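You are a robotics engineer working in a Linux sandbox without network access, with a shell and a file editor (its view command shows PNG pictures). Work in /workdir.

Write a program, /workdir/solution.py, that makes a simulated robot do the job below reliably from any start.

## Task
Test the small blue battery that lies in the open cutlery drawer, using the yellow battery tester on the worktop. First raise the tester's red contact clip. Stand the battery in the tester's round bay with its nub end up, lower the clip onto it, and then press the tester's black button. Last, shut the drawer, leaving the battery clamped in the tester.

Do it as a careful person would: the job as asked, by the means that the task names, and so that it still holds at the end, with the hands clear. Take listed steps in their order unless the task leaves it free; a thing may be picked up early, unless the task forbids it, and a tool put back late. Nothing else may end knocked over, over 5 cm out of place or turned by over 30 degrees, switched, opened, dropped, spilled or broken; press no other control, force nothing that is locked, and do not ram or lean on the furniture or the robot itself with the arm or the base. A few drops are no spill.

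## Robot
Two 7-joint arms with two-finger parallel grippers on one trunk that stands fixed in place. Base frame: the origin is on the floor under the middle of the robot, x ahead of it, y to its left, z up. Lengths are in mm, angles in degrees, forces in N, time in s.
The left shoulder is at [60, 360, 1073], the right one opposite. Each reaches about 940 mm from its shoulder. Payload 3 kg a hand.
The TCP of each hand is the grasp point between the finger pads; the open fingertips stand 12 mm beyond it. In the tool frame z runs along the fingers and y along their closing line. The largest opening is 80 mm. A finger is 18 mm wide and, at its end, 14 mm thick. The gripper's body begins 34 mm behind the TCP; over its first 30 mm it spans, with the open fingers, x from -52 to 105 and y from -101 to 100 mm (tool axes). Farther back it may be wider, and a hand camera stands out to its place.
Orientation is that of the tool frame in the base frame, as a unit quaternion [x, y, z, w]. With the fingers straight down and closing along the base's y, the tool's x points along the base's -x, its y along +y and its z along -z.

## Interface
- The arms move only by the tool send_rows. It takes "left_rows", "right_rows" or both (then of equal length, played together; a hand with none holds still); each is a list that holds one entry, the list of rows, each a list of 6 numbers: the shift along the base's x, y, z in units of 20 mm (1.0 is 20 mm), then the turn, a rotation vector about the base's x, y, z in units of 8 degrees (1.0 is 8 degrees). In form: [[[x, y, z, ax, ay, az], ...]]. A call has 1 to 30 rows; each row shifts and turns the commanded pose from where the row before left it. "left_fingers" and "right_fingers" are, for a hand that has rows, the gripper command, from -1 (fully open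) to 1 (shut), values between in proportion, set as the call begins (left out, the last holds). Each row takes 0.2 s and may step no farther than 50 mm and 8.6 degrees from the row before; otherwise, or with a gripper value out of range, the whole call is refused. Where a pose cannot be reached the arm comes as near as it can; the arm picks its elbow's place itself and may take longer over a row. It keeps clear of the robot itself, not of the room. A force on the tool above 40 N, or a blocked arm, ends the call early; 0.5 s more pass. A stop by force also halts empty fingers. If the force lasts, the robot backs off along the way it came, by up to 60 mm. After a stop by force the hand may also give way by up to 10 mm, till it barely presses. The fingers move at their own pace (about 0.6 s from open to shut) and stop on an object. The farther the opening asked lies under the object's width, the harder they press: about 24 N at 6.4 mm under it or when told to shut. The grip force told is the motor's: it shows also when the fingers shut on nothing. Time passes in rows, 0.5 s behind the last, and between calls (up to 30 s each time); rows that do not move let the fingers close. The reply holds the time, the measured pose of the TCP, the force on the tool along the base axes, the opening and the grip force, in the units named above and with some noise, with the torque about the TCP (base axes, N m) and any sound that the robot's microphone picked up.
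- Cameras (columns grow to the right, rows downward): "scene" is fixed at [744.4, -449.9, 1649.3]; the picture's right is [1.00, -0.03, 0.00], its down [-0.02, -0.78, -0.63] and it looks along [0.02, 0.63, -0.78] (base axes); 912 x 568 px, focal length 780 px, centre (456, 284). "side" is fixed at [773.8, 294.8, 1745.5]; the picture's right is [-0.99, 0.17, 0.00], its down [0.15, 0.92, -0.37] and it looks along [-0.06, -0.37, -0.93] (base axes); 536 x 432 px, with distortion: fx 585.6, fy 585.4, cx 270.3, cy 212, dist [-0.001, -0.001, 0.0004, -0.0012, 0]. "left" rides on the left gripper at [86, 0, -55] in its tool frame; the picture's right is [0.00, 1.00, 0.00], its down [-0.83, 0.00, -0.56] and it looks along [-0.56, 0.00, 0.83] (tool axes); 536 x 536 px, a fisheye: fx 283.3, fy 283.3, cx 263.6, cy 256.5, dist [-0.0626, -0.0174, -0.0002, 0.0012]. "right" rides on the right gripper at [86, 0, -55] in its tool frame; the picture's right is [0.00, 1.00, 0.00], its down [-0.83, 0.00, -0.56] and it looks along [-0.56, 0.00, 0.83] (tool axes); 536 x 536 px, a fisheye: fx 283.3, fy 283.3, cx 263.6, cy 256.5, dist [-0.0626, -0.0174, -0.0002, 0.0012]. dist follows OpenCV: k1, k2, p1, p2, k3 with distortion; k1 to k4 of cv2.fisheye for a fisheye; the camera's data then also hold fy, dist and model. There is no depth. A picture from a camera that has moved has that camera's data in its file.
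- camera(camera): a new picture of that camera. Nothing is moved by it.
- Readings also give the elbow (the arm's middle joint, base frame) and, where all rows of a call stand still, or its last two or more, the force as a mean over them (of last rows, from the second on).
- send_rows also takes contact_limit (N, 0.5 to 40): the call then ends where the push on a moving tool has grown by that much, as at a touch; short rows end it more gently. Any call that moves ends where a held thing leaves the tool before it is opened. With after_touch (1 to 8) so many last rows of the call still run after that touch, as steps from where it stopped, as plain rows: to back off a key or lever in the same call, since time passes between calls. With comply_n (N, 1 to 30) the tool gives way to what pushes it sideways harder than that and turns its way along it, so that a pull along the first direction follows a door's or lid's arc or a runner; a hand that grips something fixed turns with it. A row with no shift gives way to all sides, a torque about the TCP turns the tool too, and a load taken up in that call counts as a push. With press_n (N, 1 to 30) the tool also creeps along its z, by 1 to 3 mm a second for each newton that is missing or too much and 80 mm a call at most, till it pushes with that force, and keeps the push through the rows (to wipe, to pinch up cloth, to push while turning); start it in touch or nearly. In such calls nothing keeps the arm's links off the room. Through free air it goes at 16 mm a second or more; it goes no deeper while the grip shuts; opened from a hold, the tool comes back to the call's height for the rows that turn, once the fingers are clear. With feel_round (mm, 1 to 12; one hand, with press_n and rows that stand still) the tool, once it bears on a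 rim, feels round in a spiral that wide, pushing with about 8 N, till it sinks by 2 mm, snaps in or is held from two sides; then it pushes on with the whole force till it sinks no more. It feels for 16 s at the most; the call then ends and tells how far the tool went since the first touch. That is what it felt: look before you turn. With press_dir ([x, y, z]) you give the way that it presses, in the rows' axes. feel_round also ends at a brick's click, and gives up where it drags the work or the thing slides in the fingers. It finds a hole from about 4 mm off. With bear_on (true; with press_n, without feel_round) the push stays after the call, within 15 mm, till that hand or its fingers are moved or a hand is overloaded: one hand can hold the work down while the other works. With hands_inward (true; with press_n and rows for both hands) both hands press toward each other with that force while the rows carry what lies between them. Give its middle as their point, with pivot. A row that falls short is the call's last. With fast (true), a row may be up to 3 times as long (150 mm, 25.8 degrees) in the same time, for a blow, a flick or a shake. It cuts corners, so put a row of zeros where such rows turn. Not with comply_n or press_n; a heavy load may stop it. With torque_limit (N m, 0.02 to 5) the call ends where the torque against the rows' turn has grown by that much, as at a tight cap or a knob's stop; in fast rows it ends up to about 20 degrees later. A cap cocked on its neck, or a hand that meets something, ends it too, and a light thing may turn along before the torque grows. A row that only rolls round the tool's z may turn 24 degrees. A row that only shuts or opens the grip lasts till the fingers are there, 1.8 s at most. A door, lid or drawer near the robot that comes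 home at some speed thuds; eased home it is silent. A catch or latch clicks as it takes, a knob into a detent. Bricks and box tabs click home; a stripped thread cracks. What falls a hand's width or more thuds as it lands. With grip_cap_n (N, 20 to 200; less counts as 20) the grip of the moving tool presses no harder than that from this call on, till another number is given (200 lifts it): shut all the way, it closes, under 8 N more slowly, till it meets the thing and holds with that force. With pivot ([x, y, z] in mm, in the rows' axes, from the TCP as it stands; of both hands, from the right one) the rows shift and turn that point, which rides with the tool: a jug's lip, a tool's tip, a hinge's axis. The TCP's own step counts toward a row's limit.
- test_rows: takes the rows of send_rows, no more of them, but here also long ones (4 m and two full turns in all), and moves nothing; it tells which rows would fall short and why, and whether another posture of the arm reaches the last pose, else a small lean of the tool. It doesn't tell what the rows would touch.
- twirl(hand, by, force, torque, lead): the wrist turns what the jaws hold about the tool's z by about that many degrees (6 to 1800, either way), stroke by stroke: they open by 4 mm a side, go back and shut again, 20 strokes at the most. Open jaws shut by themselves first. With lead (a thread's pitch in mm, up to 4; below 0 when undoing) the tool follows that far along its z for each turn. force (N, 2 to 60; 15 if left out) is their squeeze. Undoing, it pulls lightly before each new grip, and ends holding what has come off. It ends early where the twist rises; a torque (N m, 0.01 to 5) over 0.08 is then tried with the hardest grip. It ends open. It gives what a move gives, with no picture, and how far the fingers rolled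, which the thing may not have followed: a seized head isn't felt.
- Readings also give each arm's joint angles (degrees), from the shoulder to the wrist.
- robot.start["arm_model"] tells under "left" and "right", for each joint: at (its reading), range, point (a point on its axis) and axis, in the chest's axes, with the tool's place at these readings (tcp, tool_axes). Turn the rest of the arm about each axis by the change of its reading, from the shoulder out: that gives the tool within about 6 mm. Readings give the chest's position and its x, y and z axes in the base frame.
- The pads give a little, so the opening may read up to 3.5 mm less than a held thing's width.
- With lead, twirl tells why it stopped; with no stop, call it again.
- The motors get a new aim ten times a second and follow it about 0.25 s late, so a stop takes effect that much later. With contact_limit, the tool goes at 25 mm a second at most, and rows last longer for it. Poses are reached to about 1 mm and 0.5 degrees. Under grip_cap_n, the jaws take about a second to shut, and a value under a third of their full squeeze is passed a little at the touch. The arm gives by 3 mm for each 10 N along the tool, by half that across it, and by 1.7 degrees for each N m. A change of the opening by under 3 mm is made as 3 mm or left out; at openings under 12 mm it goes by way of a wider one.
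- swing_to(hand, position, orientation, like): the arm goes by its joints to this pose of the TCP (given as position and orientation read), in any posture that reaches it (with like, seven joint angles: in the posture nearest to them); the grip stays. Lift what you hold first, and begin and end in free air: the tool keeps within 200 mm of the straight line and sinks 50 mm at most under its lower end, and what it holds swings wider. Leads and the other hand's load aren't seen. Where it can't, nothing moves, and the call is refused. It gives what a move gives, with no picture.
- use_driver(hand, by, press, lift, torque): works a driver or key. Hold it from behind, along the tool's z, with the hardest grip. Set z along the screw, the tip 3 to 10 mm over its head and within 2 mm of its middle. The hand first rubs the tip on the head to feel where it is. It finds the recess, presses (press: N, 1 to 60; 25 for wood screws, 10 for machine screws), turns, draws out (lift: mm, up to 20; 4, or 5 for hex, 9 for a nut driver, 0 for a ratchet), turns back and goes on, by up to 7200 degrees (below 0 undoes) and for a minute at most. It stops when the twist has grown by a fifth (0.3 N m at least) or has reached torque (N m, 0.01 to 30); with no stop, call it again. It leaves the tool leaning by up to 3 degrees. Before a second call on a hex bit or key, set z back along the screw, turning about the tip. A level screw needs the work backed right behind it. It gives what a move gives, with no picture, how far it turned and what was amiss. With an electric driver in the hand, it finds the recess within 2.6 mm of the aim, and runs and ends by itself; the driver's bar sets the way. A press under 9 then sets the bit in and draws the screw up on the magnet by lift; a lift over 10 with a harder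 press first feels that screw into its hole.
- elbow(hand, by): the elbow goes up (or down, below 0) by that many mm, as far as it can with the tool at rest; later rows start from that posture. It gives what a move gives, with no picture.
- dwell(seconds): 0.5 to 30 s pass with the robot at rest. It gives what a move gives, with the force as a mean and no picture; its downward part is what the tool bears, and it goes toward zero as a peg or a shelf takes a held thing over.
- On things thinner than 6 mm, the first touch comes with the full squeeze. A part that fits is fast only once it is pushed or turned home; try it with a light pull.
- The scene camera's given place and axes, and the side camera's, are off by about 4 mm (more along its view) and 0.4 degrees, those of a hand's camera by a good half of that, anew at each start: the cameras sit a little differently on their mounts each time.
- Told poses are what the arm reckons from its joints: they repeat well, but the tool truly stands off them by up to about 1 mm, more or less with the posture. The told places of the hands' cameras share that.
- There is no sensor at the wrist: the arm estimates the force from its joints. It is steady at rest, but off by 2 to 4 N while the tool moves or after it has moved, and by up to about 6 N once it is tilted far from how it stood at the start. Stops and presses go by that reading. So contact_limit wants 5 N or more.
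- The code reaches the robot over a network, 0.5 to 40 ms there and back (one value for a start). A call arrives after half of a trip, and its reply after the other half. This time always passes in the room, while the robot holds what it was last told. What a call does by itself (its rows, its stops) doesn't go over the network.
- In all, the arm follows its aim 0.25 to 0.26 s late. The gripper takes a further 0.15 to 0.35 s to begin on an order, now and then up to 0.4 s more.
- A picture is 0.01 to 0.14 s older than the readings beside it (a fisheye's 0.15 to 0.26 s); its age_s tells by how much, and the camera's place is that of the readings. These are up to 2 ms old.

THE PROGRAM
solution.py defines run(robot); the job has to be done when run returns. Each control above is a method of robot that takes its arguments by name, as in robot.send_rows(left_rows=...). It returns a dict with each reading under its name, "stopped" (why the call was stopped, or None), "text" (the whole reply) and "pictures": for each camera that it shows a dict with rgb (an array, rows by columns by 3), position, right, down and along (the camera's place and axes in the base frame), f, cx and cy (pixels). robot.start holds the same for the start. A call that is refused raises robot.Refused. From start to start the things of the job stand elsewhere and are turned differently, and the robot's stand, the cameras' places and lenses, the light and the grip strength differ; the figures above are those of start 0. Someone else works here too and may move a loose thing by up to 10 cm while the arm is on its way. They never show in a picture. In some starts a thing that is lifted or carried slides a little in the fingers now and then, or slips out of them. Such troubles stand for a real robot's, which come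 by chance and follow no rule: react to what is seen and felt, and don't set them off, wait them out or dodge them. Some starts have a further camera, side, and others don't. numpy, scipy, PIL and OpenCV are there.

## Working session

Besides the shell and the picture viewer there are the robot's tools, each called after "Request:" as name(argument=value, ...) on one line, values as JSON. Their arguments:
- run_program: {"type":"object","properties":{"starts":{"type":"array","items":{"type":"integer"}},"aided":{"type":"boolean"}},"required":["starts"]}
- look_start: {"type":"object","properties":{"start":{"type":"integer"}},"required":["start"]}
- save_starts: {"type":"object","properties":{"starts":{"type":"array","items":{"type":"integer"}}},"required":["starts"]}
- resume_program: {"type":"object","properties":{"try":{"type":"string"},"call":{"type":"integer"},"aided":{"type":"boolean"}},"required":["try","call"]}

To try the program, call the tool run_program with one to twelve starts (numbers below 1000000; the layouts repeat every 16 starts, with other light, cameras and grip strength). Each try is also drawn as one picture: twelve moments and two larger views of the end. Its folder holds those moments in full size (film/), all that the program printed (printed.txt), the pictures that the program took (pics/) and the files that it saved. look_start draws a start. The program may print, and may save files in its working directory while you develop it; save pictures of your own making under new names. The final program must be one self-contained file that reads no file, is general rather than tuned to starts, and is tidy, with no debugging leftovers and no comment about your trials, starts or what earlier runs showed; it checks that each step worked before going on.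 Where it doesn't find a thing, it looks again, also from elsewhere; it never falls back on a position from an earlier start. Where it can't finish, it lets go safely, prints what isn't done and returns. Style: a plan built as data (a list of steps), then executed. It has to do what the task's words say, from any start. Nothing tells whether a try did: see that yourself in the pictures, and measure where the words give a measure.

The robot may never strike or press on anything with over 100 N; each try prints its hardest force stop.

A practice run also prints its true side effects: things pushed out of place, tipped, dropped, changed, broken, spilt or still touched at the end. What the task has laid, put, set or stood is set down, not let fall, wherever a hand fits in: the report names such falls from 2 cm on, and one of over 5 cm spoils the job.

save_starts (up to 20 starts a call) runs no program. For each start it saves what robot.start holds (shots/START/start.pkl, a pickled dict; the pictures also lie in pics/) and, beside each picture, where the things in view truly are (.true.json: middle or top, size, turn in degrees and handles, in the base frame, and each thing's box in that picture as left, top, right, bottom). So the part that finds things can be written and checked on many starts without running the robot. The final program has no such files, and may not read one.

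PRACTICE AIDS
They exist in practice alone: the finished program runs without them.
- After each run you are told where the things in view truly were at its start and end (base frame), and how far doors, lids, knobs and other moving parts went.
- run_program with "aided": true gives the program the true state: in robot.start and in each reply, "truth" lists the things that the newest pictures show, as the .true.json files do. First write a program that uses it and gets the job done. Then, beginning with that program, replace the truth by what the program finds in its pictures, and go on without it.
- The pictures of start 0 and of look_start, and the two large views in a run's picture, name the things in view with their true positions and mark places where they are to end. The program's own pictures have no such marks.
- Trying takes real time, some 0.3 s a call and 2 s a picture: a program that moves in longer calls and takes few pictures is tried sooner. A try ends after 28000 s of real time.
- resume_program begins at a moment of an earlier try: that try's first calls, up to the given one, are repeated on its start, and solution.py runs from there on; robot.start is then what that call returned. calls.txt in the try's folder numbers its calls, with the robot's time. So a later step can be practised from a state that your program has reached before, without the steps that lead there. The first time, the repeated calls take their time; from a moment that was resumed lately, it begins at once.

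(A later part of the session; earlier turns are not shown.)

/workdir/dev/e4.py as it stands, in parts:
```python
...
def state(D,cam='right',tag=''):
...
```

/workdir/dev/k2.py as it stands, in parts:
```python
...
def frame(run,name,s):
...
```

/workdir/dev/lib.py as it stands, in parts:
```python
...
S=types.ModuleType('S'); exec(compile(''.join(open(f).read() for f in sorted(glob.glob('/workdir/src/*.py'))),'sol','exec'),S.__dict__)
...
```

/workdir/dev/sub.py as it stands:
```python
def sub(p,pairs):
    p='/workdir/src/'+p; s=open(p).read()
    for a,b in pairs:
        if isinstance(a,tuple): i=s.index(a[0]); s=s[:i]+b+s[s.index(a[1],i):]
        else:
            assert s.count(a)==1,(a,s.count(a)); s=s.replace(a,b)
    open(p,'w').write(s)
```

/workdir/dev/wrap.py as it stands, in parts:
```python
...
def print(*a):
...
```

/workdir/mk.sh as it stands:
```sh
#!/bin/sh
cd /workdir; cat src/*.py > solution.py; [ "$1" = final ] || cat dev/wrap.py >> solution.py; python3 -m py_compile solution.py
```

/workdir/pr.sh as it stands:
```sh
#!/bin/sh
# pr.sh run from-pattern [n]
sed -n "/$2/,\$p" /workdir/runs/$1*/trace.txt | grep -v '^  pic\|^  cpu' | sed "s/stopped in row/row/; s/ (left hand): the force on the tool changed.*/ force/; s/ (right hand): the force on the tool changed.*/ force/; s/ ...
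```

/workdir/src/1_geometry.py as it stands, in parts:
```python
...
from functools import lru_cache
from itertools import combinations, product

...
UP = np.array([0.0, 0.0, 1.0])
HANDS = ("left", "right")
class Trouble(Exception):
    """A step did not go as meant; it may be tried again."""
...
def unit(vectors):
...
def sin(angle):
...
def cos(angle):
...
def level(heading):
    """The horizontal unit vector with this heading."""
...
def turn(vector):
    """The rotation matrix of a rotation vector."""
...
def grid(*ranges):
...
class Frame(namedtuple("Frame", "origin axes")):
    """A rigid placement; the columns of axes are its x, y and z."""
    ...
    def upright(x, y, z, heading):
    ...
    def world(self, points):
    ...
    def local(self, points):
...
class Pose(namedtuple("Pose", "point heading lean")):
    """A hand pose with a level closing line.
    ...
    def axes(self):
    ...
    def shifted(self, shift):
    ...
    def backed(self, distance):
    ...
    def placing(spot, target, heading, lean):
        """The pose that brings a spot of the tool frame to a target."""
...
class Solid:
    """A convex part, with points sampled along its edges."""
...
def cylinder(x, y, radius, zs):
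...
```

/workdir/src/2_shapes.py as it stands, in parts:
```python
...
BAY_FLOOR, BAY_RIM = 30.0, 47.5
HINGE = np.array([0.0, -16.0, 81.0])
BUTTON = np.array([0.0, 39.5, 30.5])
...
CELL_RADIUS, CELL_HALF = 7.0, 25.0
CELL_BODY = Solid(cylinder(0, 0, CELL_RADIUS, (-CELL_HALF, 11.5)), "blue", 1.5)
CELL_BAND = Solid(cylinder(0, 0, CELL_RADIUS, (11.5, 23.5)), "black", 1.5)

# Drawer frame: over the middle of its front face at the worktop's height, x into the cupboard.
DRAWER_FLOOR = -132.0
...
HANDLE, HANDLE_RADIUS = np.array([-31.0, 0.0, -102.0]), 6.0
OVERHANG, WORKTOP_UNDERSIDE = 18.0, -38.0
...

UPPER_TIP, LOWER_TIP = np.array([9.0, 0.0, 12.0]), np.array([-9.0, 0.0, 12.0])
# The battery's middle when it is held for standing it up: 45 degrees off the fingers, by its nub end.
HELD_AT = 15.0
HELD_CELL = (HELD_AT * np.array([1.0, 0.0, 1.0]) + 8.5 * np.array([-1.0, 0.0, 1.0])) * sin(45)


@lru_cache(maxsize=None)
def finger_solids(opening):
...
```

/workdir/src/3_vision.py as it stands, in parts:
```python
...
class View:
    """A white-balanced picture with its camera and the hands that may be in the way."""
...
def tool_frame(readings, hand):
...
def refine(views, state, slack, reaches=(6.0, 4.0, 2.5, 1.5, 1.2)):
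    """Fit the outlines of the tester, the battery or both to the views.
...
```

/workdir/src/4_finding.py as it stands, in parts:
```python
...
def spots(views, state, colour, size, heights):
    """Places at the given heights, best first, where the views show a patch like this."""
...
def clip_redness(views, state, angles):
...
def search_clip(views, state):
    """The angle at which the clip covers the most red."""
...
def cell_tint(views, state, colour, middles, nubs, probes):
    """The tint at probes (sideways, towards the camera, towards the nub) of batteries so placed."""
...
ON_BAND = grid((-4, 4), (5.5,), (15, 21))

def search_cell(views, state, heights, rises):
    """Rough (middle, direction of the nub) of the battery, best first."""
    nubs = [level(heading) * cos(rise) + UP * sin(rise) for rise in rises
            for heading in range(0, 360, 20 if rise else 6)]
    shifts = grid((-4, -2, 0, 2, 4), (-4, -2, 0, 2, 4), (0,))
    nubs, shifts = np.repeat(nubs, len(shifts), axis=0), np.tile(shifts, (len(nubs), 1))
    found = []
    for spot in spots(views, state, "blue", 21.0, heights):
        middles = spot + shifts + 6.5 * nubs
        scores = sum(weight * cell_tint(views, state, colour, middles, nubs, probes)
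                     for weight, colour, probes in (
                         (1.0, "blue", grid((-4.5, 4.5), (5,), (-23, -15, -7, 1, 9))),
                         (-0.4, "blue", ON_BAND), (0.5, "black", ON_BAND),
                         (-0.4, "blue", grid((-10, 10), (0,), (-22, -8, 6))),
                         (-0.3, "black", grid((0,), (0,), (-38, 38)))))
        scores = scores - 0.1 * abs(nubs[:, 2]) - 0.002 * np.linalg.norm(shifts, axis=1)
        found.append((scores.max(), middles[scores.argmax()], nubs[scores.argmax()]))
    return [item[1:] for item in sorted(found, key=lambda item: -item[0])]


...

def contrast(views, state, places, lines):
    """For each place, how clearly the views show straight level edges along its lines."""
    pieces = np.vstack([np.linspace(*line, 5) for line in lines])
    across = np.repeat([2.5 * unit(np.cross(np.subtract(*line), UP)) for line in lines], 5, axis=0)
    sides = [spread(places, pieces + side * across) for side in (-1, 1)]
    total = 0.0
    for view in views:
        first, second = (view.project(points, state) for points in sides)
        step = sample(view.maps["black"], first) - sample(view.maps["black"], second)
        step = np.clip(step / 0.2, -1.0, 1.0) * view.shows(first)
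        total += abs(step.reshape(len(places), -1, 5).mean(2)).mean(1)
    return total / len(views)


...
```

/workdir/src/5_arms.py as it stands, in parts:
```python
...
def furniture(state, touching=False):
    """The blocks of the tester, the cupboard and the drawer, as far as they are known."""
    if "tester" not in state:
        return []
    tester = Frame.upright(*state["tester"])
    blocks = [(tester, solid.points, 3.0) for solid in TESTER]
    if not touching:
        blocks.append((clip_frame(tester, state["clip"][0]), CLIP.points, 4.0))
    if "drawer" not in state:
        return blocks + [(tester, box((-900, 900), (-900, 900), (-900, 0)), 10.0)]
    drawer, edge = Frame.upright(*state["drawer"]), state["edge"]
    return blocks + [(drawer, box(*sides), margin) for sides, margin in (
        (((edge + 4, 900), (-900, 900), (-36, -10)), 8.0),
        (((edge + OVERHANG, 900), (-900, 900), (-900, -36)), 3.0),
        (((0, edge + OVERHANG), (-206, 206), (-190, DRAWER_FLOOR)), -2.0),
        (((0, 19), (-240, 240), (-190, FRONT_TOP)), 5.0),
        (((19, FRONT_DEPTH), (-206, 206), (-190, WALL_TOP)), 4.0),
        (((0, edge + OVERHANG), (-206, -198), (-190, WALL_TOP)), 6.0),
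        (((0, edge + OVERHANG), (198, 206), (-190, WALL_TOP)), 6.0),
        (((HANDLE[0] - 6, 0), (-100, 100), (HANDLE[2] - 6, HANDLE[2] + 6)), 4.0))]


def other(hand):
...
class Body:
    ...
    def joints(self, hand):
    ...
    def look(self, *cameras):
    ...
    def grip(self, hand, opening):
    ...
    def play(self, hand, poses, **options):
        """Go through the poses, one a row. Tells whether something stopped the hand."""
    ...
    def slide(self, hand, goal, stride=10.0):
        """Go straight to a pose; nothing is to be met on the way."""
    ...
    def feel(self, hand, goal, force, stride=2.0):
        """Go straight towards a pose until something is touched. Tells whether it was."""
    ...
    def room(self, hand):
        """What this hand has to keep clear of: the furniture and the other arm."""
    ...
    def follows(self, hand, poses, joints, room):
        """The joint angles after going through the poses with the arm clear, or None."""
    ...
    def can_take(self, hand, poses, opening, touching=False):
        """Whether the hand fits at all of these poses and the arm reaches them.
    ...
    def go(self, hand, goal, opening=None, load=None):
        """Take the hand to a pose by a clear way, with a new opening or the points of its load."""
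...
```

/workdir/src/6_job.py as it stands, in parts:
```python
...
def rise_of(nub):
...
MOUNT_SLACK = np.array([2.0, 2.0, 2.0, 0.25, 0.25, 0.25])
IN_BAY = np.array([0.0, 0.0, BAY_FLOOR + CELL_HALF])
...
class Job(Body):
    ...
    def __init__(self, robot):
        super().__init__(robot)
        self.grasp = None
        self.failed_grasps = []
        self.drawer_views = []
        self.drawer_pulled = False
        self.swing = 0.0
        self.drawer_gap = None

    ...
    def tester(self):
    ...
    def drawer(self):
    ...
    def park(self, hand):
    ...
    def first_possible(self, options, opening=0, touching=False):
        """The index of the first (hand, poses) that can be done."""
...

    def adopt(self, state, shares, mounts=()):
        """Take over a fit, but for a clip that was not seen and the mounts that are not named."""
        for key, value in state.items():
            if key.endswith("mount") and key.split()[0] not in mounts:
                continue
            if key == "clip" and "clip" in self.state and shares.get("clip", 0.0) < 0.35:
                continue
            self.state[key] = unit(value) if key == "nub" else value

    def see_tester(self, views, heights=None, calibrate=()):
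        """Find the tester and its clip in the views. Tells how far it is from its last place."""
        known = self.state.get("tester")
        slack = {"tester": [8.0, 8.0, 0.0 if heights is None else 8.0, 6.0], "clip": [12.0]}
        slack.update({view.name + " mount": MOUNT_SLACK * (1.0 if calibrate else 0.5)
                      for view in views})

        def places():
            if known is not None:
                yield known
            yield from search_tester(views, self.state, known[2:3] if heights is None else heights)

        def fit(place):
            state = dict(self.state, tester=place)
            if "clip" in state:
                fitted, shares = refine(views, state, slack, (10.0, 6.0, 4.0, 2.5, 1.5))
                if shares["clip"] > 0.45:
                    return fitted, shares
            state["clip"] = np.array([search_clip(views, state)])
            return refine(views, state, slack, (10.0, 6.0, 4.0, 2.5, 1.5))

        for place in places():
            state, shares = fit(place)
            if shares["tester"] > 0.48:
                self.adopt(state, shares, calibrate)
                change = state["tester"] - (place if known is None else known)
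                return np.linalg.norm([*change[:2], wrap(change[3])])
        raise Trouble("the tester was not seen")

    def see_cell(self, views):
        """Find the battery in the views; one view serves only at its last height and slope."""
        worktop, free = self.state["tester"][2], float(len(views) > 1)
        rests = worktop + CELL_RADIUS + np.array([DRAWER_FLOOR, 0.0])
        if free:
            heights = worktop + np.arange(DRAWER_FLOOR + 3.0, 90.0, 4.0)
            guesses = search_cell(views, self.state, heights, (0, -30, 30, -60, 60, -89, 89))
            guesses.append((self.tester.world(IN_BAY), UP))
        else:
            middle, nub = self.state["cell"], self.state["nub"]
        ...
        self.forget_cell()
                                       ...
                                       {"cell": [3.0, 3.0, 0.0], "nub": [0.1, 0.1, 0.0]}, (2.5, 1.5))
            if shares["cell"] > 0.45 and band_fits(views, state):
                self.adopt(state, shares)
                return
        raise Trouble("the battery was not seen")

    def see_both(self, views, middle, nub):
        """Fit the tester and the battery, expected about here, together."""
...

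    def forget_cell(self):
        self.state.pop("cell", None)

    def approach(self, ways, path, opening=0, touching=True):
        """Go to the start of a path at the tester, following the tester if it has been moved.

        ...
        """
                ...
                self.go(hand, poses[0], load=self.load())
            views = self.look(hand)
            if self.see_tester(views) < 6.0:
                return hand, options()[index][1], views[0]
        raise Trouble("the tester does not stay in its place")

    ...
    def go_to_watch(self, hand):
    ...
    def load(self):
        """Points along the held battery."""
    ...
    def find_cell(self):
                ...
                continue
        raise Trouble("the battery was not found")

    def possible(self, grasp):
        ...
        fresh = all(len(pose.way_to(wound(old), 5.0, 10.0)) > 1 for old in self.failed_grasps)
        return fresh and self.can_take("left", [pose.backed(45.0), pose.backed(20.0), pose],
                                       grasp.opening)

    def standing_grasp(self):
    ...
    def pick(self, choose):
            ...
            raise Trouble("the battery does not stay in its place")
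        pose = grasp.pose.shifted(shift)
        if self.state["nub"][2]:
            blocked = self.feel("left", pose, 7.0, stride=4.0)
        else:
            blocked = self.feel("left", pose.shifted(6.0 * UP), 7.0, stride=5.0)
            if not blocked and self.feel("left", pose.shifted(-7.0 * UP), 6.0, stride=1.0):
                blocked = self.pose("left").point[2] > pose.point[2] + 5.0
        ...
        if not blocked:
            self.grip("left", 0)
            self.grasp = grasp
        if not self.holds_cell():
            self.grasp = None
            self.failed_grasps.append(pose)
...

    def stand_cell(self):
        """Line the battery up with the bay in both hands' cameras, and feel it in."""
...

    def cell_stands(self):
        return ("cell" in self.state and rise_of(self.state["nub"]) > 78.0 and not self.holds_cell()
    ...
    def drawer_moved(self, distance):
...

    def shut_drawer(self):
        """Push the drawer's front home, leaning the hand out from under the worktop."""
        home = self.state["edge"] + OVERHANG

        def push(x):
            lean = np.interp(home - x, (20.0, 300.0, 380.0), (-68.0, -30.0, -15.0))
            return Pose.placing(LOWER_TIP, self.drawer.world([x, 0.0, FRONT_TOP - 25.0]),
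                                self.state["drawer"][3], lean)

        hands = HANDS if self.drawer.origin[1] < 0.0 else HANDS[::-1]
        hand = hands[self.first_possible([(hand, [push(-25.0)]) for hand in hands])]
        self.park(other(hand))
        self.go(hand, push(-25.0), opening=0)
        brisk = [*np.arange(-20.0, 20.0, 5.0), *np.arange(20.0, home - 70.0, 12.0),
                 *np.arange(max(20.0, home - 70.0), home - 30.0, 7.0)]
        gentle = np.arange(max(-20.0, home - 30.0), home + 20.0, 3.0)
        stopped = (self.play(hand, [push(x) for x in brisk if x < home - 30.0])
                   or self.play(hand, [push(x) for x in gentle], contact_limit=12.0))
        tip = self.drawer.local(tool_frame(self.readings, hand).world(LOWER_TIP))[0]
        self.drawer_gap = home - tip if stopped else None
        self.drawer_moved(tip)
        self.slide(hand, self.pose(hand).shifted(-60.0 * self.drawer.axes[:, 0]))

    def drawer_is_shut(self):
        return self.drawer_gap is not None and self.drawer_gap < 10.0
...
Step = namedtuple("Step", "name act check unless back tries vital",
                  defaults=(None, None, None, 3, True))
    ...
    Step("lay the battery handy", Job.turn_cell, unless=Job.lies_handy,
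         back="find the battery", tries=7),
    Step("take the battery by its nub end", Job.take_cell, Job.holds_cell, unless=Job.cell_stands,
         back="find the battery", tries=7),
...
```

```bash
cd /workdir/dev; python3 c1.py 2>&1 | cut -c1-900; cat > ed1.py <<'EOF'
from sub import sub
sub('1_geometry.py',[("from itertools import combinations, product","from itertools import product")])
sub('2_shapes.py',[("HINGE = np.array([0.0, -16.0, 81.0])","HINGE = np.array([0.0, -16.0, 81.0])"),
("CELL_BAND = Solid(cylinder(0, 0, CELL_RADIUS, (11.5, 23.5)), \"black\", 1.5)\n",
 "CELL_BAND = Solid(cylinder(0, 0, CELL_RADIUS, (11.5, 23.5)), \"black\", 1.5)\nIN_BAY = np.array([0.0, 0.0, BAY_FLOOR + CELL_HALF])\n")])
sub('4_finding.py',[(("def search_cell(","def contrast("),'''def cell_scores(views, state, middles, nubs):
    """How much the views look like a battery at each of these places."""
    return sum(weight * cell_tint(views, state, colour, middles, nubs, probes)
               for weight, colour, probes in (
                   (1.0, "blue", grid((-4.5, 4.5), (5,), (-23, -15, -7, 1, 9))),
                   (-0.4, "blue", ON_BAND), (0.5, "black", ON_BAND),
                   (-0.4, "blue", grid((-10, 10), (0,), (-22, -8, 6))),
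                   (-0.3, "black", grid((0,), (0,), (-38, 38)))))


def search_cell(views, state, heights, rises):
    """Rough (middle, direction of the nub) of the battery, best first."""
    nubs = [level(heading) * cos(rise) + UP * sin(rise) for rise in rises
            for heading in range(0, 360, 20 if rise else 6)]
    shifts = grid((-4, -2, 0, 2, 4), (-4, -2, 0, 2, 4), (0,))
    nubs, shifts = np.repeat(nubs, len(shifts), axis=0), np.tile(shifts, (len(nubs), 1))
    found = []
    for spot in spots(views, state, "blue", 21.0, heights):
        middles = spot + shifts + 6.5 * nubs
        scores = cell_scores(views, state, middles, nubs)
        scores = scores - 0.1 * abs(nubs[:, 2]) - 0.002 * np.linalg.norm(shifts, axis=1)
        found.append((scores.max(), middles[scores.argmax()], nubs[scores.argmax()]))
    return [item[1:] for item in sorted(found, key=lambda item: -item[0])]


def search_held(views, state, tool, middle, nub):
    """Rough (middle, nub) of a battery that may have slid or turned since it sat so in the tool."""
    changes = grid(range(-20, 21, 2), range(-20, 21, 2), range(-40, 41, 4))
    middles = tool.world(middle + changes[:, :2] @ [[1, 0, 0], [0, 0, 1]])
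    nubs = Rotation.from_euler("y", changes[:, 2:], degrees=True).apply(nub) @ tool.axes.T
    blue = sum(weight * cell_tint(views, state, "blue", middles, nubs, probes)
               for weight, probes in ((1.0, grid((-4.5, 4.5), (5,), (-23, -17, -11, -5, 1, 9))),
                                      (-0.3, grid((-4, 4), (0,), (-31, 18))),
                                      (-0.4, grid((-10, 10), (0,), (-22, -8, 6)))))
    best = (blue - np.linalg.norm(changes * [0.006, 0.006, 0.003], axis=1)).argmax()
    return middles[best], nubs[best]


def blueness(views, state, middle, nub):
    """How blue the views are on the band and on the body of a battery so placed."""
    return [cell_tint(views, state, "blue", middle[None], unit(nub)[None], probes)[0]
            for probes in (ON_BAND, ON_BAND - [0, 0, 16])]


def band_fits(views, state):
    """Whether the battery stops being blue towards the end that is taken for its nub."""
    band, body = blueness(views, state, state["cell"], state["nub"])
    return band < 0.6 * body


def shows_cell_in_bay(view, state):
    """Whether the view shows blue over the bay, and none where the band is with the nub up."""
    band, body = blueness([view], state, Frame.upright(*state["tester"]).world(IN_BAY), UP)
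    return body > 0.6 and band < 0.45


''')])
EOF
python3 ed1.py
cat > h1.py <<'EOF'
from lib import *
import time
rng=np.random.default_rng(0)
for d in sorted(glob.glob('/workdir/runs/01[2-9]_*')):
    L=pickle.load(open(d+'/log.pkl','rb')); F=pickle.load(open(d+'/fits.pkl','rb'))
    for f in F:
        if 'tester' not in f['slack'] or 'cell' not in f['slack'] or len(f['pics'])<2: continue
        V=[S.View(L[i]['cam'],L[i]['pic'],L[i]['state']) for i in f['pics']]; st=f['end']
        r=L[f['pics'][0]]['state']
        if r['left_width']>20: print('   bay',[S.shows_cell_in_bay(v,st) for v in V],[np.round(S.blueness([v],st,S.Frame.upright(*st['tester']).world(S.IN_BAY),S.UP),2) for v in V]); continue
        tool=S.tool_frame(r,'left'); m=tool.local(st['cell']); n=tool.axes.T@S.unit(st['nub']); o=[]
        for k in range(4):
            dm=np.array([rng.uniform(-12,12),0,rng.uniform(-12,12)])*(k>0); a=rng.uniform(-25,25)*(k>0); t=time.time()
            mm,nn=S.search_held(V,f['start'],tool,m+dm,S.turn([0,a,0])@n)
            o.append((np.linalg.norm(mm-st['cell']).round(1),np.degrees(np.arccos(min(1,nn@S.unit(st['nub'])))).round()))
        print(d[-11:],(m-S.HELD_CELL).round(1),np.array(o).ravel(),round(time.time()-t,2))
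EOF
python3 h1.py
```

```text
wrong [(0.0, 0.0), (0.0, 0.0), (0.0, 0.0), (0.0, 0.0), (0.0, 0.01), (0.0, 0.01), (0.0, 0.01), (0.0, 0.15), (0.0, 0.17), (0.0, 0.4), (0.03, 0.01), (0.03, 0.01), (0.03, 0.01), (0.05, 0.03), (0.06, 0.06), (0.06, 0.1), (0.08, 0.01), (0.09, 0.02), (0.11, 0.02), (0.12, 0.0), (0.17, 0.38), (0.2, 0.01), (0.29, 0.11), (0.47, 0.4), (0.47, 0.41)]
right [(0.0, 0.0), (0.4, 0.0), (0.0, 0.0), (0.0, 0.0), (0.0, 0.0), (0.0, 0.0), (0.0, 0.0), (0.1, 0.0), (0.2, 0.0), (0.0, 0.0), (0.0, 0.0), (0.47, 0.01), (0.11, 0.01), (0.07, 0.01), (0.25, 0.01), (0.4, 0.01), (0.47, 0.03), (0.89, 0.42), (0.72, 0.58), (0.65, 0.58), (0.64, 0.58), (0.9, 0.58), (0.64, 0.59), (0.68, 0.59), (0.7, 0.6)]
[[0.1, 1.0], [0.11, 1.0], [0.01, 0.97], [0.0, 0.98], [0.09, 1.0], [0.08, 1.0], [0.11, 0.99], [0.06, 1.0], [0.15, 1.0], [0.18, 1.0], [0.07, 1.0], [0.03, 1.0], [0.11, 1.0], [0.1, 1.0], [0.11, 1.0], [0.09, 1.0], [0.05, 1.0], [0.24, 1.0], [0.2, 1.0], [0.23, 1.0], [0.12, 1.0], [0.09, 1.0], [0.19, 1.0], [0.11, 1.0]]
/012_start0 [-0.9 -0.2  2.1] [0.  0.  0.6 1.  0.7 2.  0.6 1. ] 0.06
/012_start0 [-0.9 -0.4  2.3] [2.  4.  0.7 2.  1.2 0.  1.  1. ] 0.06
   bay [np.True_, np.True_] [array([0., 1.], dtype=float32), array([0.02, 0.95], dtype=float32)]
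012_start10 [0.3 0.  0.1] [0.  0.  1.6 0.  0.8 2.  1.9 5. ] 0.06
012_start10 [0.4 0.1 0.1] [0.  0.  0.7 1.  0.3 3.  1.5 2. ] 0.06
   bay [np.True_, np.True_] [array([0.08, 1.  ], dtype=float32), array([0.11, 1.  ], dtype=float32)]
012_start14 [ 0.8 -0.1  0. ] [0.  0.  1.1 2.  0.4 2.  1.2 2. ] 0.06
   bay [np.True_, np.True_] [array([0.17, 1.  ], dtype=float32), array([0.05, 0.98], dtype=float32)]
012_start15 [ 1.4  0.5 -1.3] [0.  0.  1.2 5.  1.  1.  1.2 1. ] 0.05
012_start15 [ 1.7  0.4 -1.2] [0.  0.  0.9 1.  1.3 1.  0.7 2. ] 0.06
   bay [np.True_, np.True_] [array([0.08, 1.  ], dtype=float32), array([0.22, 1.  ], dtype=float32)]
013_start17 [0.7 0.1 1.4] [0.  0.  0.8 1.  1.3 0.  0.9 1. ] 0.05
   bay [np.True_, np.True_] [array([0.05, 1.  ], dtype=float32), array([0.08, 1.  ], dtype=float32)]
013_start18 [ 2.4 -0.3  1.5] [0.  0.  0.5 1.  1.3 4.  1.1 2. ] 0.06
013_start18 [ 2.6 -0.2  1.4] [0.  0.  1.5 0.  0.4 1.  0.5 2. ] 0.06
   bay [np.True_, np.True_] [array([0.08, 1.  ], dtype=float32), array([0.14, 1.  ], dtype=float32)]
013_start20 [-0.3  0.1 -1.2] [0.  0.  0.5 1.  1.4 3.  0.9 1. ] 0.06
013_start20 [-0.2  0.3 -1.3] [0.  0.  1.6 2.  1.3 1.  0.4 2. ] 0.06
   bay [np.True_, np.True_] [array([0.1, 1. ], dtype=float32), array([0.09, 1.  ], dtype=float32)]
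013_start21 [1.3 0.7 1.2] [0.  0.  2.  4.  0.8 1.  0.7 2. ] 0.05
013_start21 [1.4 0.7 1.2] [0.  0.  1.3 0.  1.5 2.  0.8 2. ] 0.05
   bay [np.True_, np.True_] [array([0.24, 1.  ], dtype=float32), array([0.23, 1.  ], dtype=float32)]
013_start22 [ 1.2  0.1 -0.6] [0.  0.  1.9 4.  1.9 0.  1.  0. ] 0.05
   bay [np.True_, np.True_] [array([0.14, 1.  ], dtype=float32), array([0.1, 1. ], dtype=float32)]
013_start23 [-1.9  0.6  4.2] [0.  0.  1.2 1.  0.5 1.  0.7 1. ] 0.06
   bay [np.True_, np.True_] [array([0.21, 1.  ], dtype=float32), array([0.17, 1.  ], dtype=float32)]
```

```bash
cd /workdir/dev; cat > ed2.py <<'EOF'
from sub import sub
sub('2_shapes.py',[("UPPER_TIP, LOWER_TIP = np.array([9.0, 0.0, 12.0]), np.array([-9.0, 0.0, 12.0])\n# The battery's middle when it is held for standing it up: 45 degrees off the fingers, by its nub end.\nHELD_AT = 15.0\nHELD_CELL = (HELD_AT * np.array([1.0, 0.0, 1.0]) + 8.5 * np.array([-1.0, 0.0, 1.0])) * sin(45)\n",
"""UPPER_TIP, LOWER_TIP = np.array([9.0, 0.0, 12.0]), np.array([-9.0, 0.0, 12.0])
LOWER_SIDE = np.array([-9.0, 0.0, 0.0])
# To be stood up, the battery is held near its nub end, at 45 degrees to the fingers.
HELD_AT = 15.0
HELD_NUB = -unit([1.0, 0.0, 1.0])
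HELD_CELL = 8.5 * unit([-1.0, 0.0, 1.0]) - HELD_AT * HELD_NUB
""")])
sub('5_arms.py',[("        (((edge + 4, 900), (-900, 900), (-36, -10)), 8.0),\n","        (((edge + 4, 900), (-900, 900), (-36, -10)), 8.0),\n        (((edge + 110, 900), (340, 900), (0, 330)), 10.0),\n"),
('"""The blocks of the tester, the cupboard and the drawer, as far as they are known."""','"""The blocks of the tester, worktop, microwave, cupboard and drawer, as far as known."""')])
sub('6_job.py',[
("IN_BAY = np.array([0.0, 0.0, BAY_FLOOR + CELL_HALF])\n",""),
("        self.grasp = None\n        self.failed_grasps = []\n","        self.grasp = None\n        self.held = HELD_CELL, HELD_NUB\n        self.failed_grasps = []\n"),
(("    def adopt(","    def see_tester("),'''    def adopt(self, views, state, shares, mounts=()):
        """Take over a fit, but for a clip that was not seen and the mounts that are not named."""
        clip_seen = shares.get("clip", 0.0) * clip_redness(views, state, state["clip"])[0] > 0.27
        for key, value in state.items():
            if key.endswith("mount") and key.split()[0] not in mounts:
                continue
            if key == "clip" and "clip" in self.state and not clip_seen:
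                continue
            self.state[key] = unit(value) if key == "nub" else value

'''),
(("        def fit(place):","                change = state"),'''        for place in places():
            state = dict(self.state, tester=place)
            state["clip"] = np.array([search_clip(views, state)])
            state, shares = refine(views, state, slack, (10.0, 6.0, 4.0, 2.5, 1.5))
            if shares["tester"] > 0.48:
                self.adopt(views, state, shares, calibrate)
'''),
("""            if shares["cell"] > 0.45 and band_fits(views, state):
                self.adopt(state, shares)
""","""            if shares["cell"] > 0.45 and band_fits(views, state):
                self.adopt(views, state, shares)
"""),
(("    def see_both(","    def forget_cell("),'''    def see_held(self, views):
        """Note how the battery sits in the fingers. Gives its foot in the tester's frame."""
        tool = tool_frame(self.readings, "left")
        middle, nub = search_held(views, self.state, tool, *self.held)
        slack = {"tester": [2.0, 2.0, 0.0, 1.5], "clip": [8.0],
                 "cell": [3.0] * 3, "nub": [0.12] * 3}
        slack.update({view.name + " mount": 0.3 * MOUNT_SLACK for view in views})
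        state, shares = refine(views, dict(self.state, cell=middle, nub=nub), slack)
        if shares["tester"] < 0.4 or shares["cell"] < 0.35 or not band_fits(views, state):
            raise Trouble("the battery was not seen in the fingers")
        self.adopt(views, state, shares)
        middle, nub = self.state.pop("cell"), self.state["nub"]
        self.held = tool.local(middle), tool.axes.T @ nub
        return self.tester.local(middle - CELL_HALF * nub)

    def see_bay(self, views):
        """See the tester, its clip, and whether the battery stands in the bay with its nub up."""
        self.see_tester(views)
        self.forget_cell()
        if any(shows_cell_in_bay(view, self.state) for view in views):
            self.state.update(cell=self.tester.world(IN_BAY), nub=UP)

'''),
("""        views = self.look(hand)
        self.see_tester(views)
        self.see_both(views, self.tester.world(IN_BAY), UP)
""","        self.see_bay(self.look(hand))\n"),
("""        \"\"\"Look for the battery in the drawer, and else on the worktop.\"\"\"""","""        \"\"\"Look for the battery in the drawer, and else on the worktop and in the bay.\"\"\""""),
("""        raise Trouble("the battery was not found")
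""","""        self.park("left")
        self.go_to_watch("right")
        self.see_bay(self.look("right"))
        if not self.cell_stands():
            raise Trouble("the battery was not found")
"""),
("""        return fresh and self.can_take("left", [pose.backed(45.0), pose.backed(20.0), pose],
                                       grasp.opening)
""","""        poses = [pose.backed(45.0), pose.backed(20.0), pose.shifted(3.0 * UP)]
        return fresh and self.can_take("left", poses, grasp.opening)
"""),
("""        pose = grasp.pose.shifted(shift)
        if self.state["nub"][2]:
""","""        pose = grasp.pose.shifted(shift)
        if self.follows("left", [pose], self.joints("left"), self.room("left")) is None:
            self.failed_grasps.append(pose)
            raise Trouble("the arm cannot reach the battery that way")
        if self.state["nub"][2]:
"""),
("            self.grip(\"left\", 0)\n            self.grasp = grasp\n","            self.grip(\"left\", 0)\n            self.grasp, self.held = grasp, (HELD_CELL, HELD_NUB)\n            self.forget_cell()\n"),
(("    def stand_cell(","    def cell_stands("),'''    def upright(self, heading, foot):
        """The pose that has the held battery upright, with its foot here in the tester's frame."""
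        middle, nub = self.held
        return Pose.placing(middle - CELL_HALF * nub, self.tester.world(foot), heading,
                            np.degrees(np.arctan2(nub[0], -nub[2])))

    def line_up(self, heading, aim):
        """Bring the battery's foot just over a spot of the bay. Gives the foot's height."""
        foot = self.see_held(self.look("left", "right"))
        for attempt in range(6):
            pose = self.upright(heading, [*aim, BAY_RIM + 5.0])
            if not self.can_take("left", [pose, pose.shifted(-22.0 * UP)], 26):
                raise Trouble("the battery has slid too far in the fingers")
            self.slide("left", pose, 4.0)
            foot = self.see_held(self.look("left", "right"))
            if (np.linalg.norm(foot[:2] - aim) < 0.6 + 0.1 * attempt
                    and rise_of(self.state["nub"]) > 87.0):
                return foot[2]
        raise Trouble("the battery could not be lined up with the bay")

    def stand_cell(self):
        """Line the battery up with the bay in both hands' cameras, and feel it in."""
        def path(heading, _):
            return [self.upright(heading, foot)
                    for foot in ([0, 18, BAY_RIM + 22], [0, 0, BAY_FLOOR])]

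        ways = [("left", heading, -45.0) for heading in (-90, -75, -60, -105, -45, -120)]
        heading = self.approach(ways, path, 26, touching=False)[1][0].heading
        self.go_to_watch("right")
        views = self.look("right")
        self.adopt(views, *refine(views, self.state,
                                  {"tester": [0.0] * 4, "right mount": MOUNT_SLACK}), ["right"])
        for aim in 1.2 * np.array([(0, 0), (0, 0), (1, 0), (-1, 0), (0, 1), (0, -1)]):
            height = self.line_up(heading, aim)
            top = self.pose("left")
            self.feel("left", top.shifted(UP * (BAY_FLOOR - 5.0 - height)), 6.0, stride=1.0)
            if height - top.point[2] + self.pose("left").point[2] < BAY_FLOOR + 6.0:
                break
            self.slide("left", top.shifted(4.0 * UP), 4.0)
        else:
            raise Trouble("the battery did not go into the bay")
        self.grip("left", 26)
        self.grasp = None
        self.slide("left", self.pose("left").shifted(20.0 * UP - 45.0 * level(heading)))
        self.see_bay(self.look("left", "right"))

'''),
(("    def shut_drawer(","    def drawer_is_shut("),'''    def shut_drawer(self):
        """Push the drawer home by its handle, with the side of the shut fingers."""
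        home, bar = self.state["edge"] + OVERHANG, LOWER_SIDE - [HANDLE_RADIUS, 0.0, 0.0]

        def push(x):
            return Pose.placing(bar, self.drawer.world(HANDLE + [x, 0.0, 0.0]),
                                self.state["drawer"][3],
                                np.interp(home - x, (80.0, 300.0), (-38.0, -20.0)))

        hands = HANDS if self.drawer.origin[1] < 0.0 else HANDS[::-1]
        hand = hands[self.first_possible([(hand, [push(-18.0)]) for hand in hands])]
        self.park(other(hand))
        self.go(hand, push(-18.0), opening=0)
        brisk = [*np.arange(-15.0, 20.0, 5.0), *np.arange(20.0, home - 70.0, 12.0),
                 *np.arange(max(20.0, home - 70.0), home - 30.0, 7.0)]
        gentle = np.arange(max(-15.0, home - 30.0), home + 40.0, 3.0)
        stopped = (self.play(hand, [push(x) for x in brisk if x < home - 30.0])
                   or self.play(hand, [push(x) for x in gentle], contact_limit=12.0))
        pushed = self.drawer.local(tool_frame(self.readings, hand).world(bar))[0] - HANDLE[0]
        self.drawer_gap = home - pushed if stopped else None
        self.drawer_moved(pushed)
        self.slide(hand, self.pose(hand).shifted(-60.0 * self.drawer.axes[:, 0]))

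'''),
("""         back="find the battery", tries=7),
    Step("take""","""         back="find the battery", tries=10),
    Step("take"""),
("""         back="find the battery", tries=7),
    Step("stand""","""         back="find the battery", tries=10),
    Step("stand"""),
("""         back="find the battery", tries=7),
    Step("lower""","""         back="find the battery", tries=10),
    Step("lower"""),
])
EOF
python3 ed2.py; cd ..; ./mk.sh; grep -n "see_both\|adopt(" src/6_job.py; cd dev; python3 - <<'EOF'
from lib import *
from truth import load
for s in range(16):
    d,T=load(s); c=np.array(T['galley top drawer']['centre'])
    m=[np.array(t.get('centre',t.get('top')))-c for n,t in T.items() if 'microwave' in n]
    print(s,c[:2],m[:1])
EOF
```

```text
93:    def adopt(self, views, state, shares, mounts=()):
120:                self.adopt(views, state, shares, calibrate)
148:                self.adopt(views, state, shares)
162:        self.adopt(views, state, shares)
460:        self.adopt(views, *refine(views, self.state,
0 [678.   9.] [array([223., 408., 302.])]
1 [678. -41.] [array([223., 408., 302.])]
2 [578. -41.] [array([223., 408., 302.])]
3 [678. -41.] [array([223., 408., 302.])]
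4 [678. -41.] [array([223., 408., 302.])]
5 [678.   9.] []
6 [678. -41.] [array([223., 408., 302.])]
7 [678. -41.] [array([223., 408., 302.])]
8 [578.  59.] [array([223., 408., 302.])]
9 [628.   9.] [array([223., 408., 302.])]
10 [728. -41.] []
11 [728. -41.] [array([223., 408., 302.])]
12 [578. -41.] [array([223., 408., 302.])]
13 [678.   9.] []
14 [578.  59.] [array([223., 408., 302.])]
15 [578.  59.] [array([223., 408., 302.])]
```

Request:
run_program(starts=[24,25,27,29], aided=true)

```text
start 24: the program ran to its end; ended at 161 s after 97 calls; force stops 0; side effects: none; picture: runs/014_start24/film.png
truly, at the start (base frame, mm): battery tester contact clip middle [703.0, 0.0, 993.0], turned to -0.0 degrees (shut 0.0, open 110.0); alkaline cell middle [514.0, 3.0, 785.0], turned 173.0 degrees; battery tester bay top [705.0, -3.0, 940.0], turned -150.0 degrees; battery tester button middle [685.0, 31.0, 939.0], slid to -0.0 (shut 0.0, open 2.0); galley top drawer middle [578.0, 59.0, 792.0], slid to 300.0 (shut 0.0, open 377.0); battery tester middle [730.0, 29.0, 948.0], turned -150.0 degrees; battery tester needle middle [756.0, 37.0, 940.0], turned to 0.0 degrees (shut 0.0, open 96.0); fork middle [522.0, 232.0, 780.0], turned -92.0 degrees; fork middle [525.0, 192.0, 780.0], turned -91.0 degrees; fork middle [517.0, 151.0, 780.0], turned -91.0 degrees; microwave timer dial middle [801.0, 467.0, 1002.0], turned to 0.0 degrees (shut 0.0, open 300.0); dessert spoon middle [533.0, -111.0, 783.0], turned -89.0 degrees
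truly, at the end (base frame, mm): battery tester contact clip middle [716.0, -23.0, 1010.0], turned to 101.4 degrees (shut 0.0, open 110.0); alkaline cell middle [705.0, -3.0, 965.0], turned -95.0 degrees; battery tester bay top [705.0, -3.0, 940.0], turned -150.0 degrees; battery tester button middle [685.0, 31.0, 939.0], slid to -0.0 (shut 0.0, open 2.0); galley top drawer middle [878.0, 59.0, 792.0], slid to -0.0 (shut 0.0, open 377.0); microwave timer dial middle [801.0, 467.0, 1002.0], turned to 0.0 degrees (shut 0.0, open 300.0); battery tester needle middle [756.0, 37.0, 940.0], turned to 0.0 degrees (shut 0.0, open 96.0); battery tester middle [730.0, 29.0, 948.0], turned -150.0 degrees
truly, parts that move: battery tester contact clip turns from 0 (shut) to 110 (open) degrees: -0 at the start, -0 to 101.4 on the way, 101.4 at the end; battery tester button slides from 0 (shut) to 2 (open) mm: -0 at the start, -0 to -0 on the way, -0 at the end; galley top drawer slides from 0 (shut) to 377 (open) mm: 300 at the start, -0 to 300 on the way, -0 at the end; battery tester needle turns from 0 (shut) to 96 (open) degrees: 0 at the start, 0 to 0 on the way, 0 at the end; microwave timer dial turns from 0 (shut) to 300 (open) degrees: 0 at the start, 0 to 0 on the way, 0 at the end; microwave power dial turns from 0 (shut) to 180 (open) degrees: 180 at the start, 180 to 180 on the way, 180 at the end; galley second drawer slides from 0 (shut) to 377 (open) mm: 0 at the start, 0 to 0 on the way, 0 at the end; galley third drawer slides from 0 (shut) to 377 (open) mm: 0 at the start, 0 to 0 on the way, 0 at the end
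Could not lower the clip: the tester was not seen.
Could not lower the clip: the tester was not seen.
Could not lower the clip: the tester was not seen.
Could not press the button: the clip is not down on the battery.
Could not lower the clip: the tester was not seen.
Could not press the button: the clip is not down on the battery.
Could not lower the clip: the tester was not seen.
Could not press the button: the clip is not down on the battery.
Not done: lower the clip; press the button.

start 25: the program ran to its end; ended at 213 s after 130 calls; force stops 0; side effects: none; picture: runs/014_start25/film.png
truly, at the start (base frame, mm): battery tester contact clip middle [753.0, 93.0, 993.0], turned to -0.0 degrees (shut 0.0, open 110.0); alkaline cell middle [500.0, 9.0, 785.0], turned 6.0 degrees; battery tester bay top [755.0, 90.0, 940.0], turned -150.0 degrees; battery tester button middle [735.0, 124.0, 939.0], slid to -0.0 (shut 0.0, open 2.0); galley top drawer middle [628.0, 9.0, 792.0], slid to 300.0 (shut 0.0, open 377.0); microwave power dial middle [851.0, 417.0, 1094.0], turned to 180.0 degrees (shut 0.0, open 180.0); microwave timer dial middle [851.0, 417.0, 1002.0], turned to 0.0 degrees (shut 0.0, open 300.0); battery tester middle [780.0, 122.0, 948.0], turned -150.0 degrees; battery tester needle middle [806.0, 130.0, 940.0], turned to 0.0 degrees (shut 0.0, open 96.0); microwave door middle [833.0, 633.0, 1044.0], turned to 0.0 degrees (shut 0.0, open 100.0); dessert spoon middle [583.0, -161.0, 783.0], turned -89.0 degrees; fork middle [572.0, 182.0, 780.0], turned -92.0 degrees
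truly, at the end (base frame, mm): battery tester contact clip middle [753.0, 93.0, 994.0], turned to 2.2 degrees (shut 0.0, open 110.0); alkaline cell middle [755.0, 89.0, 965.0], turned -74.0 degrees; battery tester bay top [755.0, 90.0, 940.0], turned -150.0 degrees; battery tester button middle [735.0, 124.0, 939.0], slid to -0.0 (shut 0.0, open 2.0); galley top drawer middle [928.0, 9.0, 792.0], slid to -0.0 (shut 0.0, open 377.0); microwave power dial middle [851.0, 417.0, 1094.0], turned to 180.0 degrees (shut 0.0, open 180.0); microwave timer dial middle [851.0, 417.0, 1002.0], turned to 0.0 degrees (shut 0.0, open 300.0); battery tester middle [780.0, 122.0, 948.0], turned -150.0 degrees; battery tester needle middle [806.0, 130.0, 940.0], turned to 0.3 degrees (shut 0.0, open 96.0)
truly, parts that move: battery tester contact clip turns from 0 (shut) to 110 (open) degrees: -0 at the start, -0 to 99.8 on the way, 2.2 at the end; battery tester button slides from 0 (shut) to 2 (open) mm: -0 at the start, -0 to 2 on the way, -0 at the end; galley top drawer slides from 0 (shut) to 377 (open) mm: 300 at the start, -0 to 300 on the way, -0 at the end; microwave power dial turns from 0 (shut) to 180 (open) degrees: 180 at the start, 180 to 180 on the way, 180 at the end; microwave timer dial turns from 0 (shut) to 300 (open) degrees: 0 at the start, 0 to 0 on the way, 0 at the end; battery tester needle turns from 0 (shut) to 96 (open) degrees: 0 at the start, 0 to 86.8 on the way, 0.3 at the end; microwave door turns from 0 (shut) to 100 (open) degrees: 0 at the start, 0 to 0 on the way, 0 at the end; galley second drawer slides from 0 (shut) to 377 (open) mm: 0 at the start, 0 to 0 on the way, 0 at the end
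Could not take the battery by its nub end: the left hand was stopped: stopped in row 3 (left hand): the held thing left the tool; the commanded pose is now the measured one.
Done.

start 27: the program ran to its end; ended at 185 s after 108 calls; force stops 0; side effects: none; picture: runs/014_start27/film.png
truly, at the start (base frame, mm): battery tester contact clip middle [853.0, 64.0, 993.0], turned to -0.0 degrees (shut 0.0, open 110.0); alkaline cell middle [733.0, 17.0, 785.0], turned 21.0 degrees; battery tester bay top [855.0, 61.0, 940.0], turned -150.0 degrees; battery tester button middle [835.0, 95.0, 939.0], slid to -0.0 (shut 0.0, open 2.0); galley top drawer middle [728.0, -41.0, 792.0], slid to 300.0 (shut 0.0, open 377.0); microwave power dial middle [951.0, 367.0, 1094.0], turned to 180.0 degrees (shut 0.0, open 180.0); microwave timer dial middle [951.0, 367.0, 1002.0], turned to 0.0 degrees (shut 0.0, open 300.0); dessert spoon middle [667.0, -158.0, 783.0], turned -89.0 degrees; dessert spoon middle [683.0, -211.0, 783.0], turned -89.0 degrees; microwave door middle [933.0, 583.0, 1044.0], turned to 0.0 degrees (shut 0.0, open 100.0)
truly, at the end (base frame, mm): battery tester contact clip middle [853.0, 64.0, 994.0], turned to 2.2 degrees (shut 0.0, open 110.0); alkaline cell middle [854.0, 60.0, 965.0], turned -72.0 degrees; battery tester bay top [855.0, 61.0, 940.0], turned -150.0 degrees; battery tester button middle [835.0, 94.0, 939.0], slid to -0.0 (shut 0.0, open 2.0); galley top drawer middle [1028.0, -41.0, 792.0], slid to 0.0 (shut 0.0, open 377.0); microwave power dial middle [951.0, 367.0, 1094.0], turned to 180.0 degrees (shut 0.0, open 180.0); microwave timer dial middle [951.0, 367.0, 1002.0], turned to 0.0 degrees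 (shut 0.0, open 300.0); mini oven door middle [339.0, -712.0, 1071.0], turned to -0.0 degrees (shut 0.0, open 88.0)
truly, parts that move: battery tester contact clip turns from 0 (shut) to 110 (open) degrees: -0 at the start, -0 to 100.4 on the way, 2.2 at the end; battery tester button slides from 0 (shut) to 2 (open) mm: -0 at the start, -0 to 2 on the way, -0 at the end; galley top drawer slides from 0 (shut) to 377 (open) mm: 300 at the start, -0 to 300 on the way, 0 at the end; microwave power dial turns from 0 (shut) to 180 (open) degrees: 180 at the start, 180 to 180 on the way, 180 at the end; microwave timer dial turns from 0 (shut) to 300 (open) degrees: 0 at the start, 0 to 0 on the way, 0 at the end; microwave door turns from 0 (shut) to 100 (open) degrees: 0 at the start, 0 to 0 on the way, 0 at the end; mini oven door turns from 0 (shut) to 88 (open) degrees: -0 at the start, -0 to -0 on the way, -0 at the end; battery tester needle turns from 0 (shut) to 96 (open) degrees: 0 at the start, 0 to 86.8 on the way, 0.3 at the end
Done.

start 29: the program ran to its end; ended at 201 s after 115 calls; force stops 0; side effects: none; picture: runs/014_start29/film.png
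truly, at the start (base frame, mm): battery tester contact clip middle [803.0, -32.0, 993.0], turned to -0.0 degrees (shut 0.0, open 110.0); alkaline cell middle [606.0, -33.0, 785.0], turned -40.0 degrees; battery tester bay top [805.0, -35.0, 940.0], turned -150.0 degrees; battery tester button middle [785.0, -1.0, 939.0], slid to -0.0 (shut 0.0, open 2.0); galley top drawer middle [678.0, 9.0, 792.0], slid to 300.0 (shut 0.0, open 377.0); microwave power dial middle [901.0, 417.0, 1094.0], turned to 180.0 degrees (shut 0.0, open 180.0); battery tester middle [830.0, -3.0, 948.0], turned -150.0 degrees; battery tester needle middle [856.0, 5.0, 940.0], turned to 0.0 degrees (shut 0.0, open 96.0); fork middle [622.0, 182.0, 780.0], turned -92.0 degrees; fork middle [625.0, 142.0, 780.0], turned -91.0 degrees; dessert spoon middle [633.0, -161.0, 783.0], turned -89.0 degrees; microwave timer dial middle [901.0, 417.0, 1002.0], turned to 0.0 degrees (shut 0.0, open 300.0); fork middle [617.0, 101.0, 780.0], turned -91.0 degrees; dessert spoon middle [617.0, -108.0, 783.0], turned -89.0 degrees
truly, at the end (base frame, mm): battery tester contact clip middle [803.0, -32.0, 994.0], turned to 2.3 degrees (shut 0.0, open 110.0); alkaline cell middle [806.0, -36.0, 965.0], turned -59.0 degrees; battery tester bay top [805.0, -35.0, 940.0], turned -150.0 degrees; battery tester button middle [785.0, -2.0, 939.0], slid to -0.0 (shut 0.0, open 2.0); galley top drawer middle [978.0, 9.0, 792.0], slid to -0.0 (shut 0.0, open 377.0); microwave power dial middle [901.0, 417.0, 1094.0], turned to 180.0 degrees (shut 0.0, open 180.0); microwave timer dial middle [901.0, 417.0, 1002.0], turned to 0.0 degrees (shut 0.0, open 300.0); mini oven door middle [289.0, -662.0, 1071.0],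 turned to -0.0 degrees (shut 0.0, open 88.0)
truly, parts that move: battery tester contact clip turns from 0 (shut) to 110 (open) degrees: -0 at the start, -0 to 102 on the way, 2.3 at the end; battery tester button slides from 0 (shut) to 2 (open) mm: -0 at the start, -0 to 2 on the way, -0 at the end; galley top drawer slides from 0 (shut) to 377 (open) mm: 300 at the start, -0 to 300 on the way, -0 at the end; microwave power dial turns from 0 (shut) to 180 (open) degrees: 180 at the start, 180 to 180 on the way, 180 at the end; battery tester needle turns from 0 (shut) to 96 (open) degrees: 0 at the start, 0 to 86.8 on the way, 0.3 at the end; microwave timer dial turns from 0 (shut) to 300 (open) degrees: 0 at the start, 0 to 0 on the way, 0 at the end; mini oven door turns from 0 (shut) to 88 (open) degrees: -0 at the start, -0 to -0 on the way, -0 at the end; galley second drawer slides from 0 (shut) to 377 (open) mm: 0 at the start, 0 to 0 on the way, 0 at the end
Done.
```

```bash
cd /workdir; ./pr.sh 014_start24 '== 7' 16; echo; ./pr.sh 014_start24 '== 9' 20; cd dev; cat show.py
```

```text
== 7 lower the clip (call 80)
 c81 t131.7 l n11 p[559.9 299.7 1180.4] h-0 l-0 F[0.8, -0.3, -0.2] w26.0 J[4 -11 2 114 0 76 6] 
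 c82 t133.3 r n4 p[732.9 -51.3 1064.6] h29 l-50 F[0.9, 1.9, -0.5] w0.0 J[8 22 17 113 -5 -4 -3] 
 fit 17 [23] tester [704.4 -2.4 908.8 30.2] clip 102 [err [-0.6 0.6 -1.2 0.2] clip 101.4] {'tester': 0.47, 'clip': 0.67}
 fit 18 [23] tester [704.5 -2.6 908.8 30.3] clip 101 [err [-0.5 0.4 -1.2 0.3] clip 101.4] {'tester': 0.47, 'clip': 0.66}
Could not lower the clip: the tester was not seen.
== 7 lower the clip (call 84)
 fit 19 [24] tester [704.4 -2.4 908.8 30.2] clip 102 [err [-0.6 0.6 -1.2 0.2] clip 101.4] {'tester': 0.46, 'clip': 0.66}
 fit 20 [24] tester [704.5 -2.5 908.8 30.3] clip 102 [err [-0.5 0.5 -1.2 0.3] clip 101.4] {'tester': 0.47, 'clip': 0.64}
Could not lower the clip: the tester was not seen.
== 7 lower the clip (call 85)
 fit 21 [25] tester [704.4 -2.5 908.8 30.2] clip 102 [err [-0.6 0.5 -1.2 0.2] clip 101.4] {'tester': 0.44, 'clip': 0.62}
 fit 22 [25] tester [704.5 -2.5 908.8 30.2] clip 102 [err [-0.5 0.5 -1.2 0.2] clip 101.4] {'tester': 0.44, 'clip': 0.62}
Could not lower the clip: the tester was not seen.
== 8 press the button (call 86)
Could not press the button: the clip is not down on the battery.

== 9 shut the drawer (call 88)
 c89 t139.0 r n8 p[498.2 54.8 1048.5] h30 l0 F[-0.9, 0.9, -1.1] w0.0 J[28 11 17 108 -3 61 16] 
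 c90 t140.6 r n5 p[499.1 55.7 1049.3] h-1 l0 F[-1.9, 1.8, 1.0] w0.0 J[30 11 15 108 -3 61 46] 
 c91 t142.7 r n8 p[291.2 56.9 867.6] h-0 l-20 F[0.7, 1.6, 0.2] w0.0 J[45 9 16 144 -50 27 106] 
 c92 t143.9 r n3 p[316. 56.2 801.4] h-1 l-20 F[-1.2, 2.4, -0.3] w0.0 J[46 21 10 138 -66 22 118] 
 c93 t150.4 r n30 p[589.6 54.8 797.2] h-0 l-38 F[-3.3, 4.6, -1.7] w0.0 J[57 43 -22 107 -70 12 112] 
 c94 t151.1 r n1 p[598.2 54.8 797.5] h-1 l-38 F[-1.9, 2.9, -3.6] w0.0 J[56 43 -22 106 -70 12 111] 
 c95 t154.6 r n24 {cl 12.0} p[636.8 53.9 798.4] h-1 l-38 F[-0.3, 0.0, -2.8] w0.0 J[51 46 -18 100 -65 12 103] STOP row 15 force
 c96 t156.6 r n7 p[577. 53.8 798.2] h-1 l-38 F[0.6, -0.1, -0.7] w0.0 J[60 42 -24 109 -72 12 115] 
== 10 take the hands away (call 96)
 c97 t160.7 r n16 p[558.3 -339.8 1181.1] h0 l-0 F[-0.7, 1.0, 0.8] w0.0 J[17 -12 -14 115 -3 76 5] 
Not done: lower the clip; press the button.
from lib import *
# show.py run idx... : pictures; fN = overlay(s) of fit N
d=glob.glob(f'/workdir/runs/{sys.argv[1]}*')[0]
L=pickle.load(open(d+'/log.pkl','rb')); F=pickle.load(open(d+'/fits.pkl','rb')); ims=[]; lab=[]
for a in sys.argv[2:]:
    if a[0]=='f':
        f=F[int(a[1:])]
        for i in f['pics']: l=L[i]; ims.append(overlay(S.View(l['cam'],l['pic'],l['state']),f['end'],list(f['q']),536,1.2)); lab.append(f'{a} {i}')
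    else: ims.append(np.ascontiguousarray(L[int(a)]['pic']['rgb'][...,::-1][:536,:536])); lab.append(a)
mont(ims,min(3,len(ims)),'/workdir/v/a.png',.9 if len(ims)<4 else .75,lab)
```

```bash
cd /workdir/dev; python3 show.py 014_start24 23 f17
```

```text
(no output)
```

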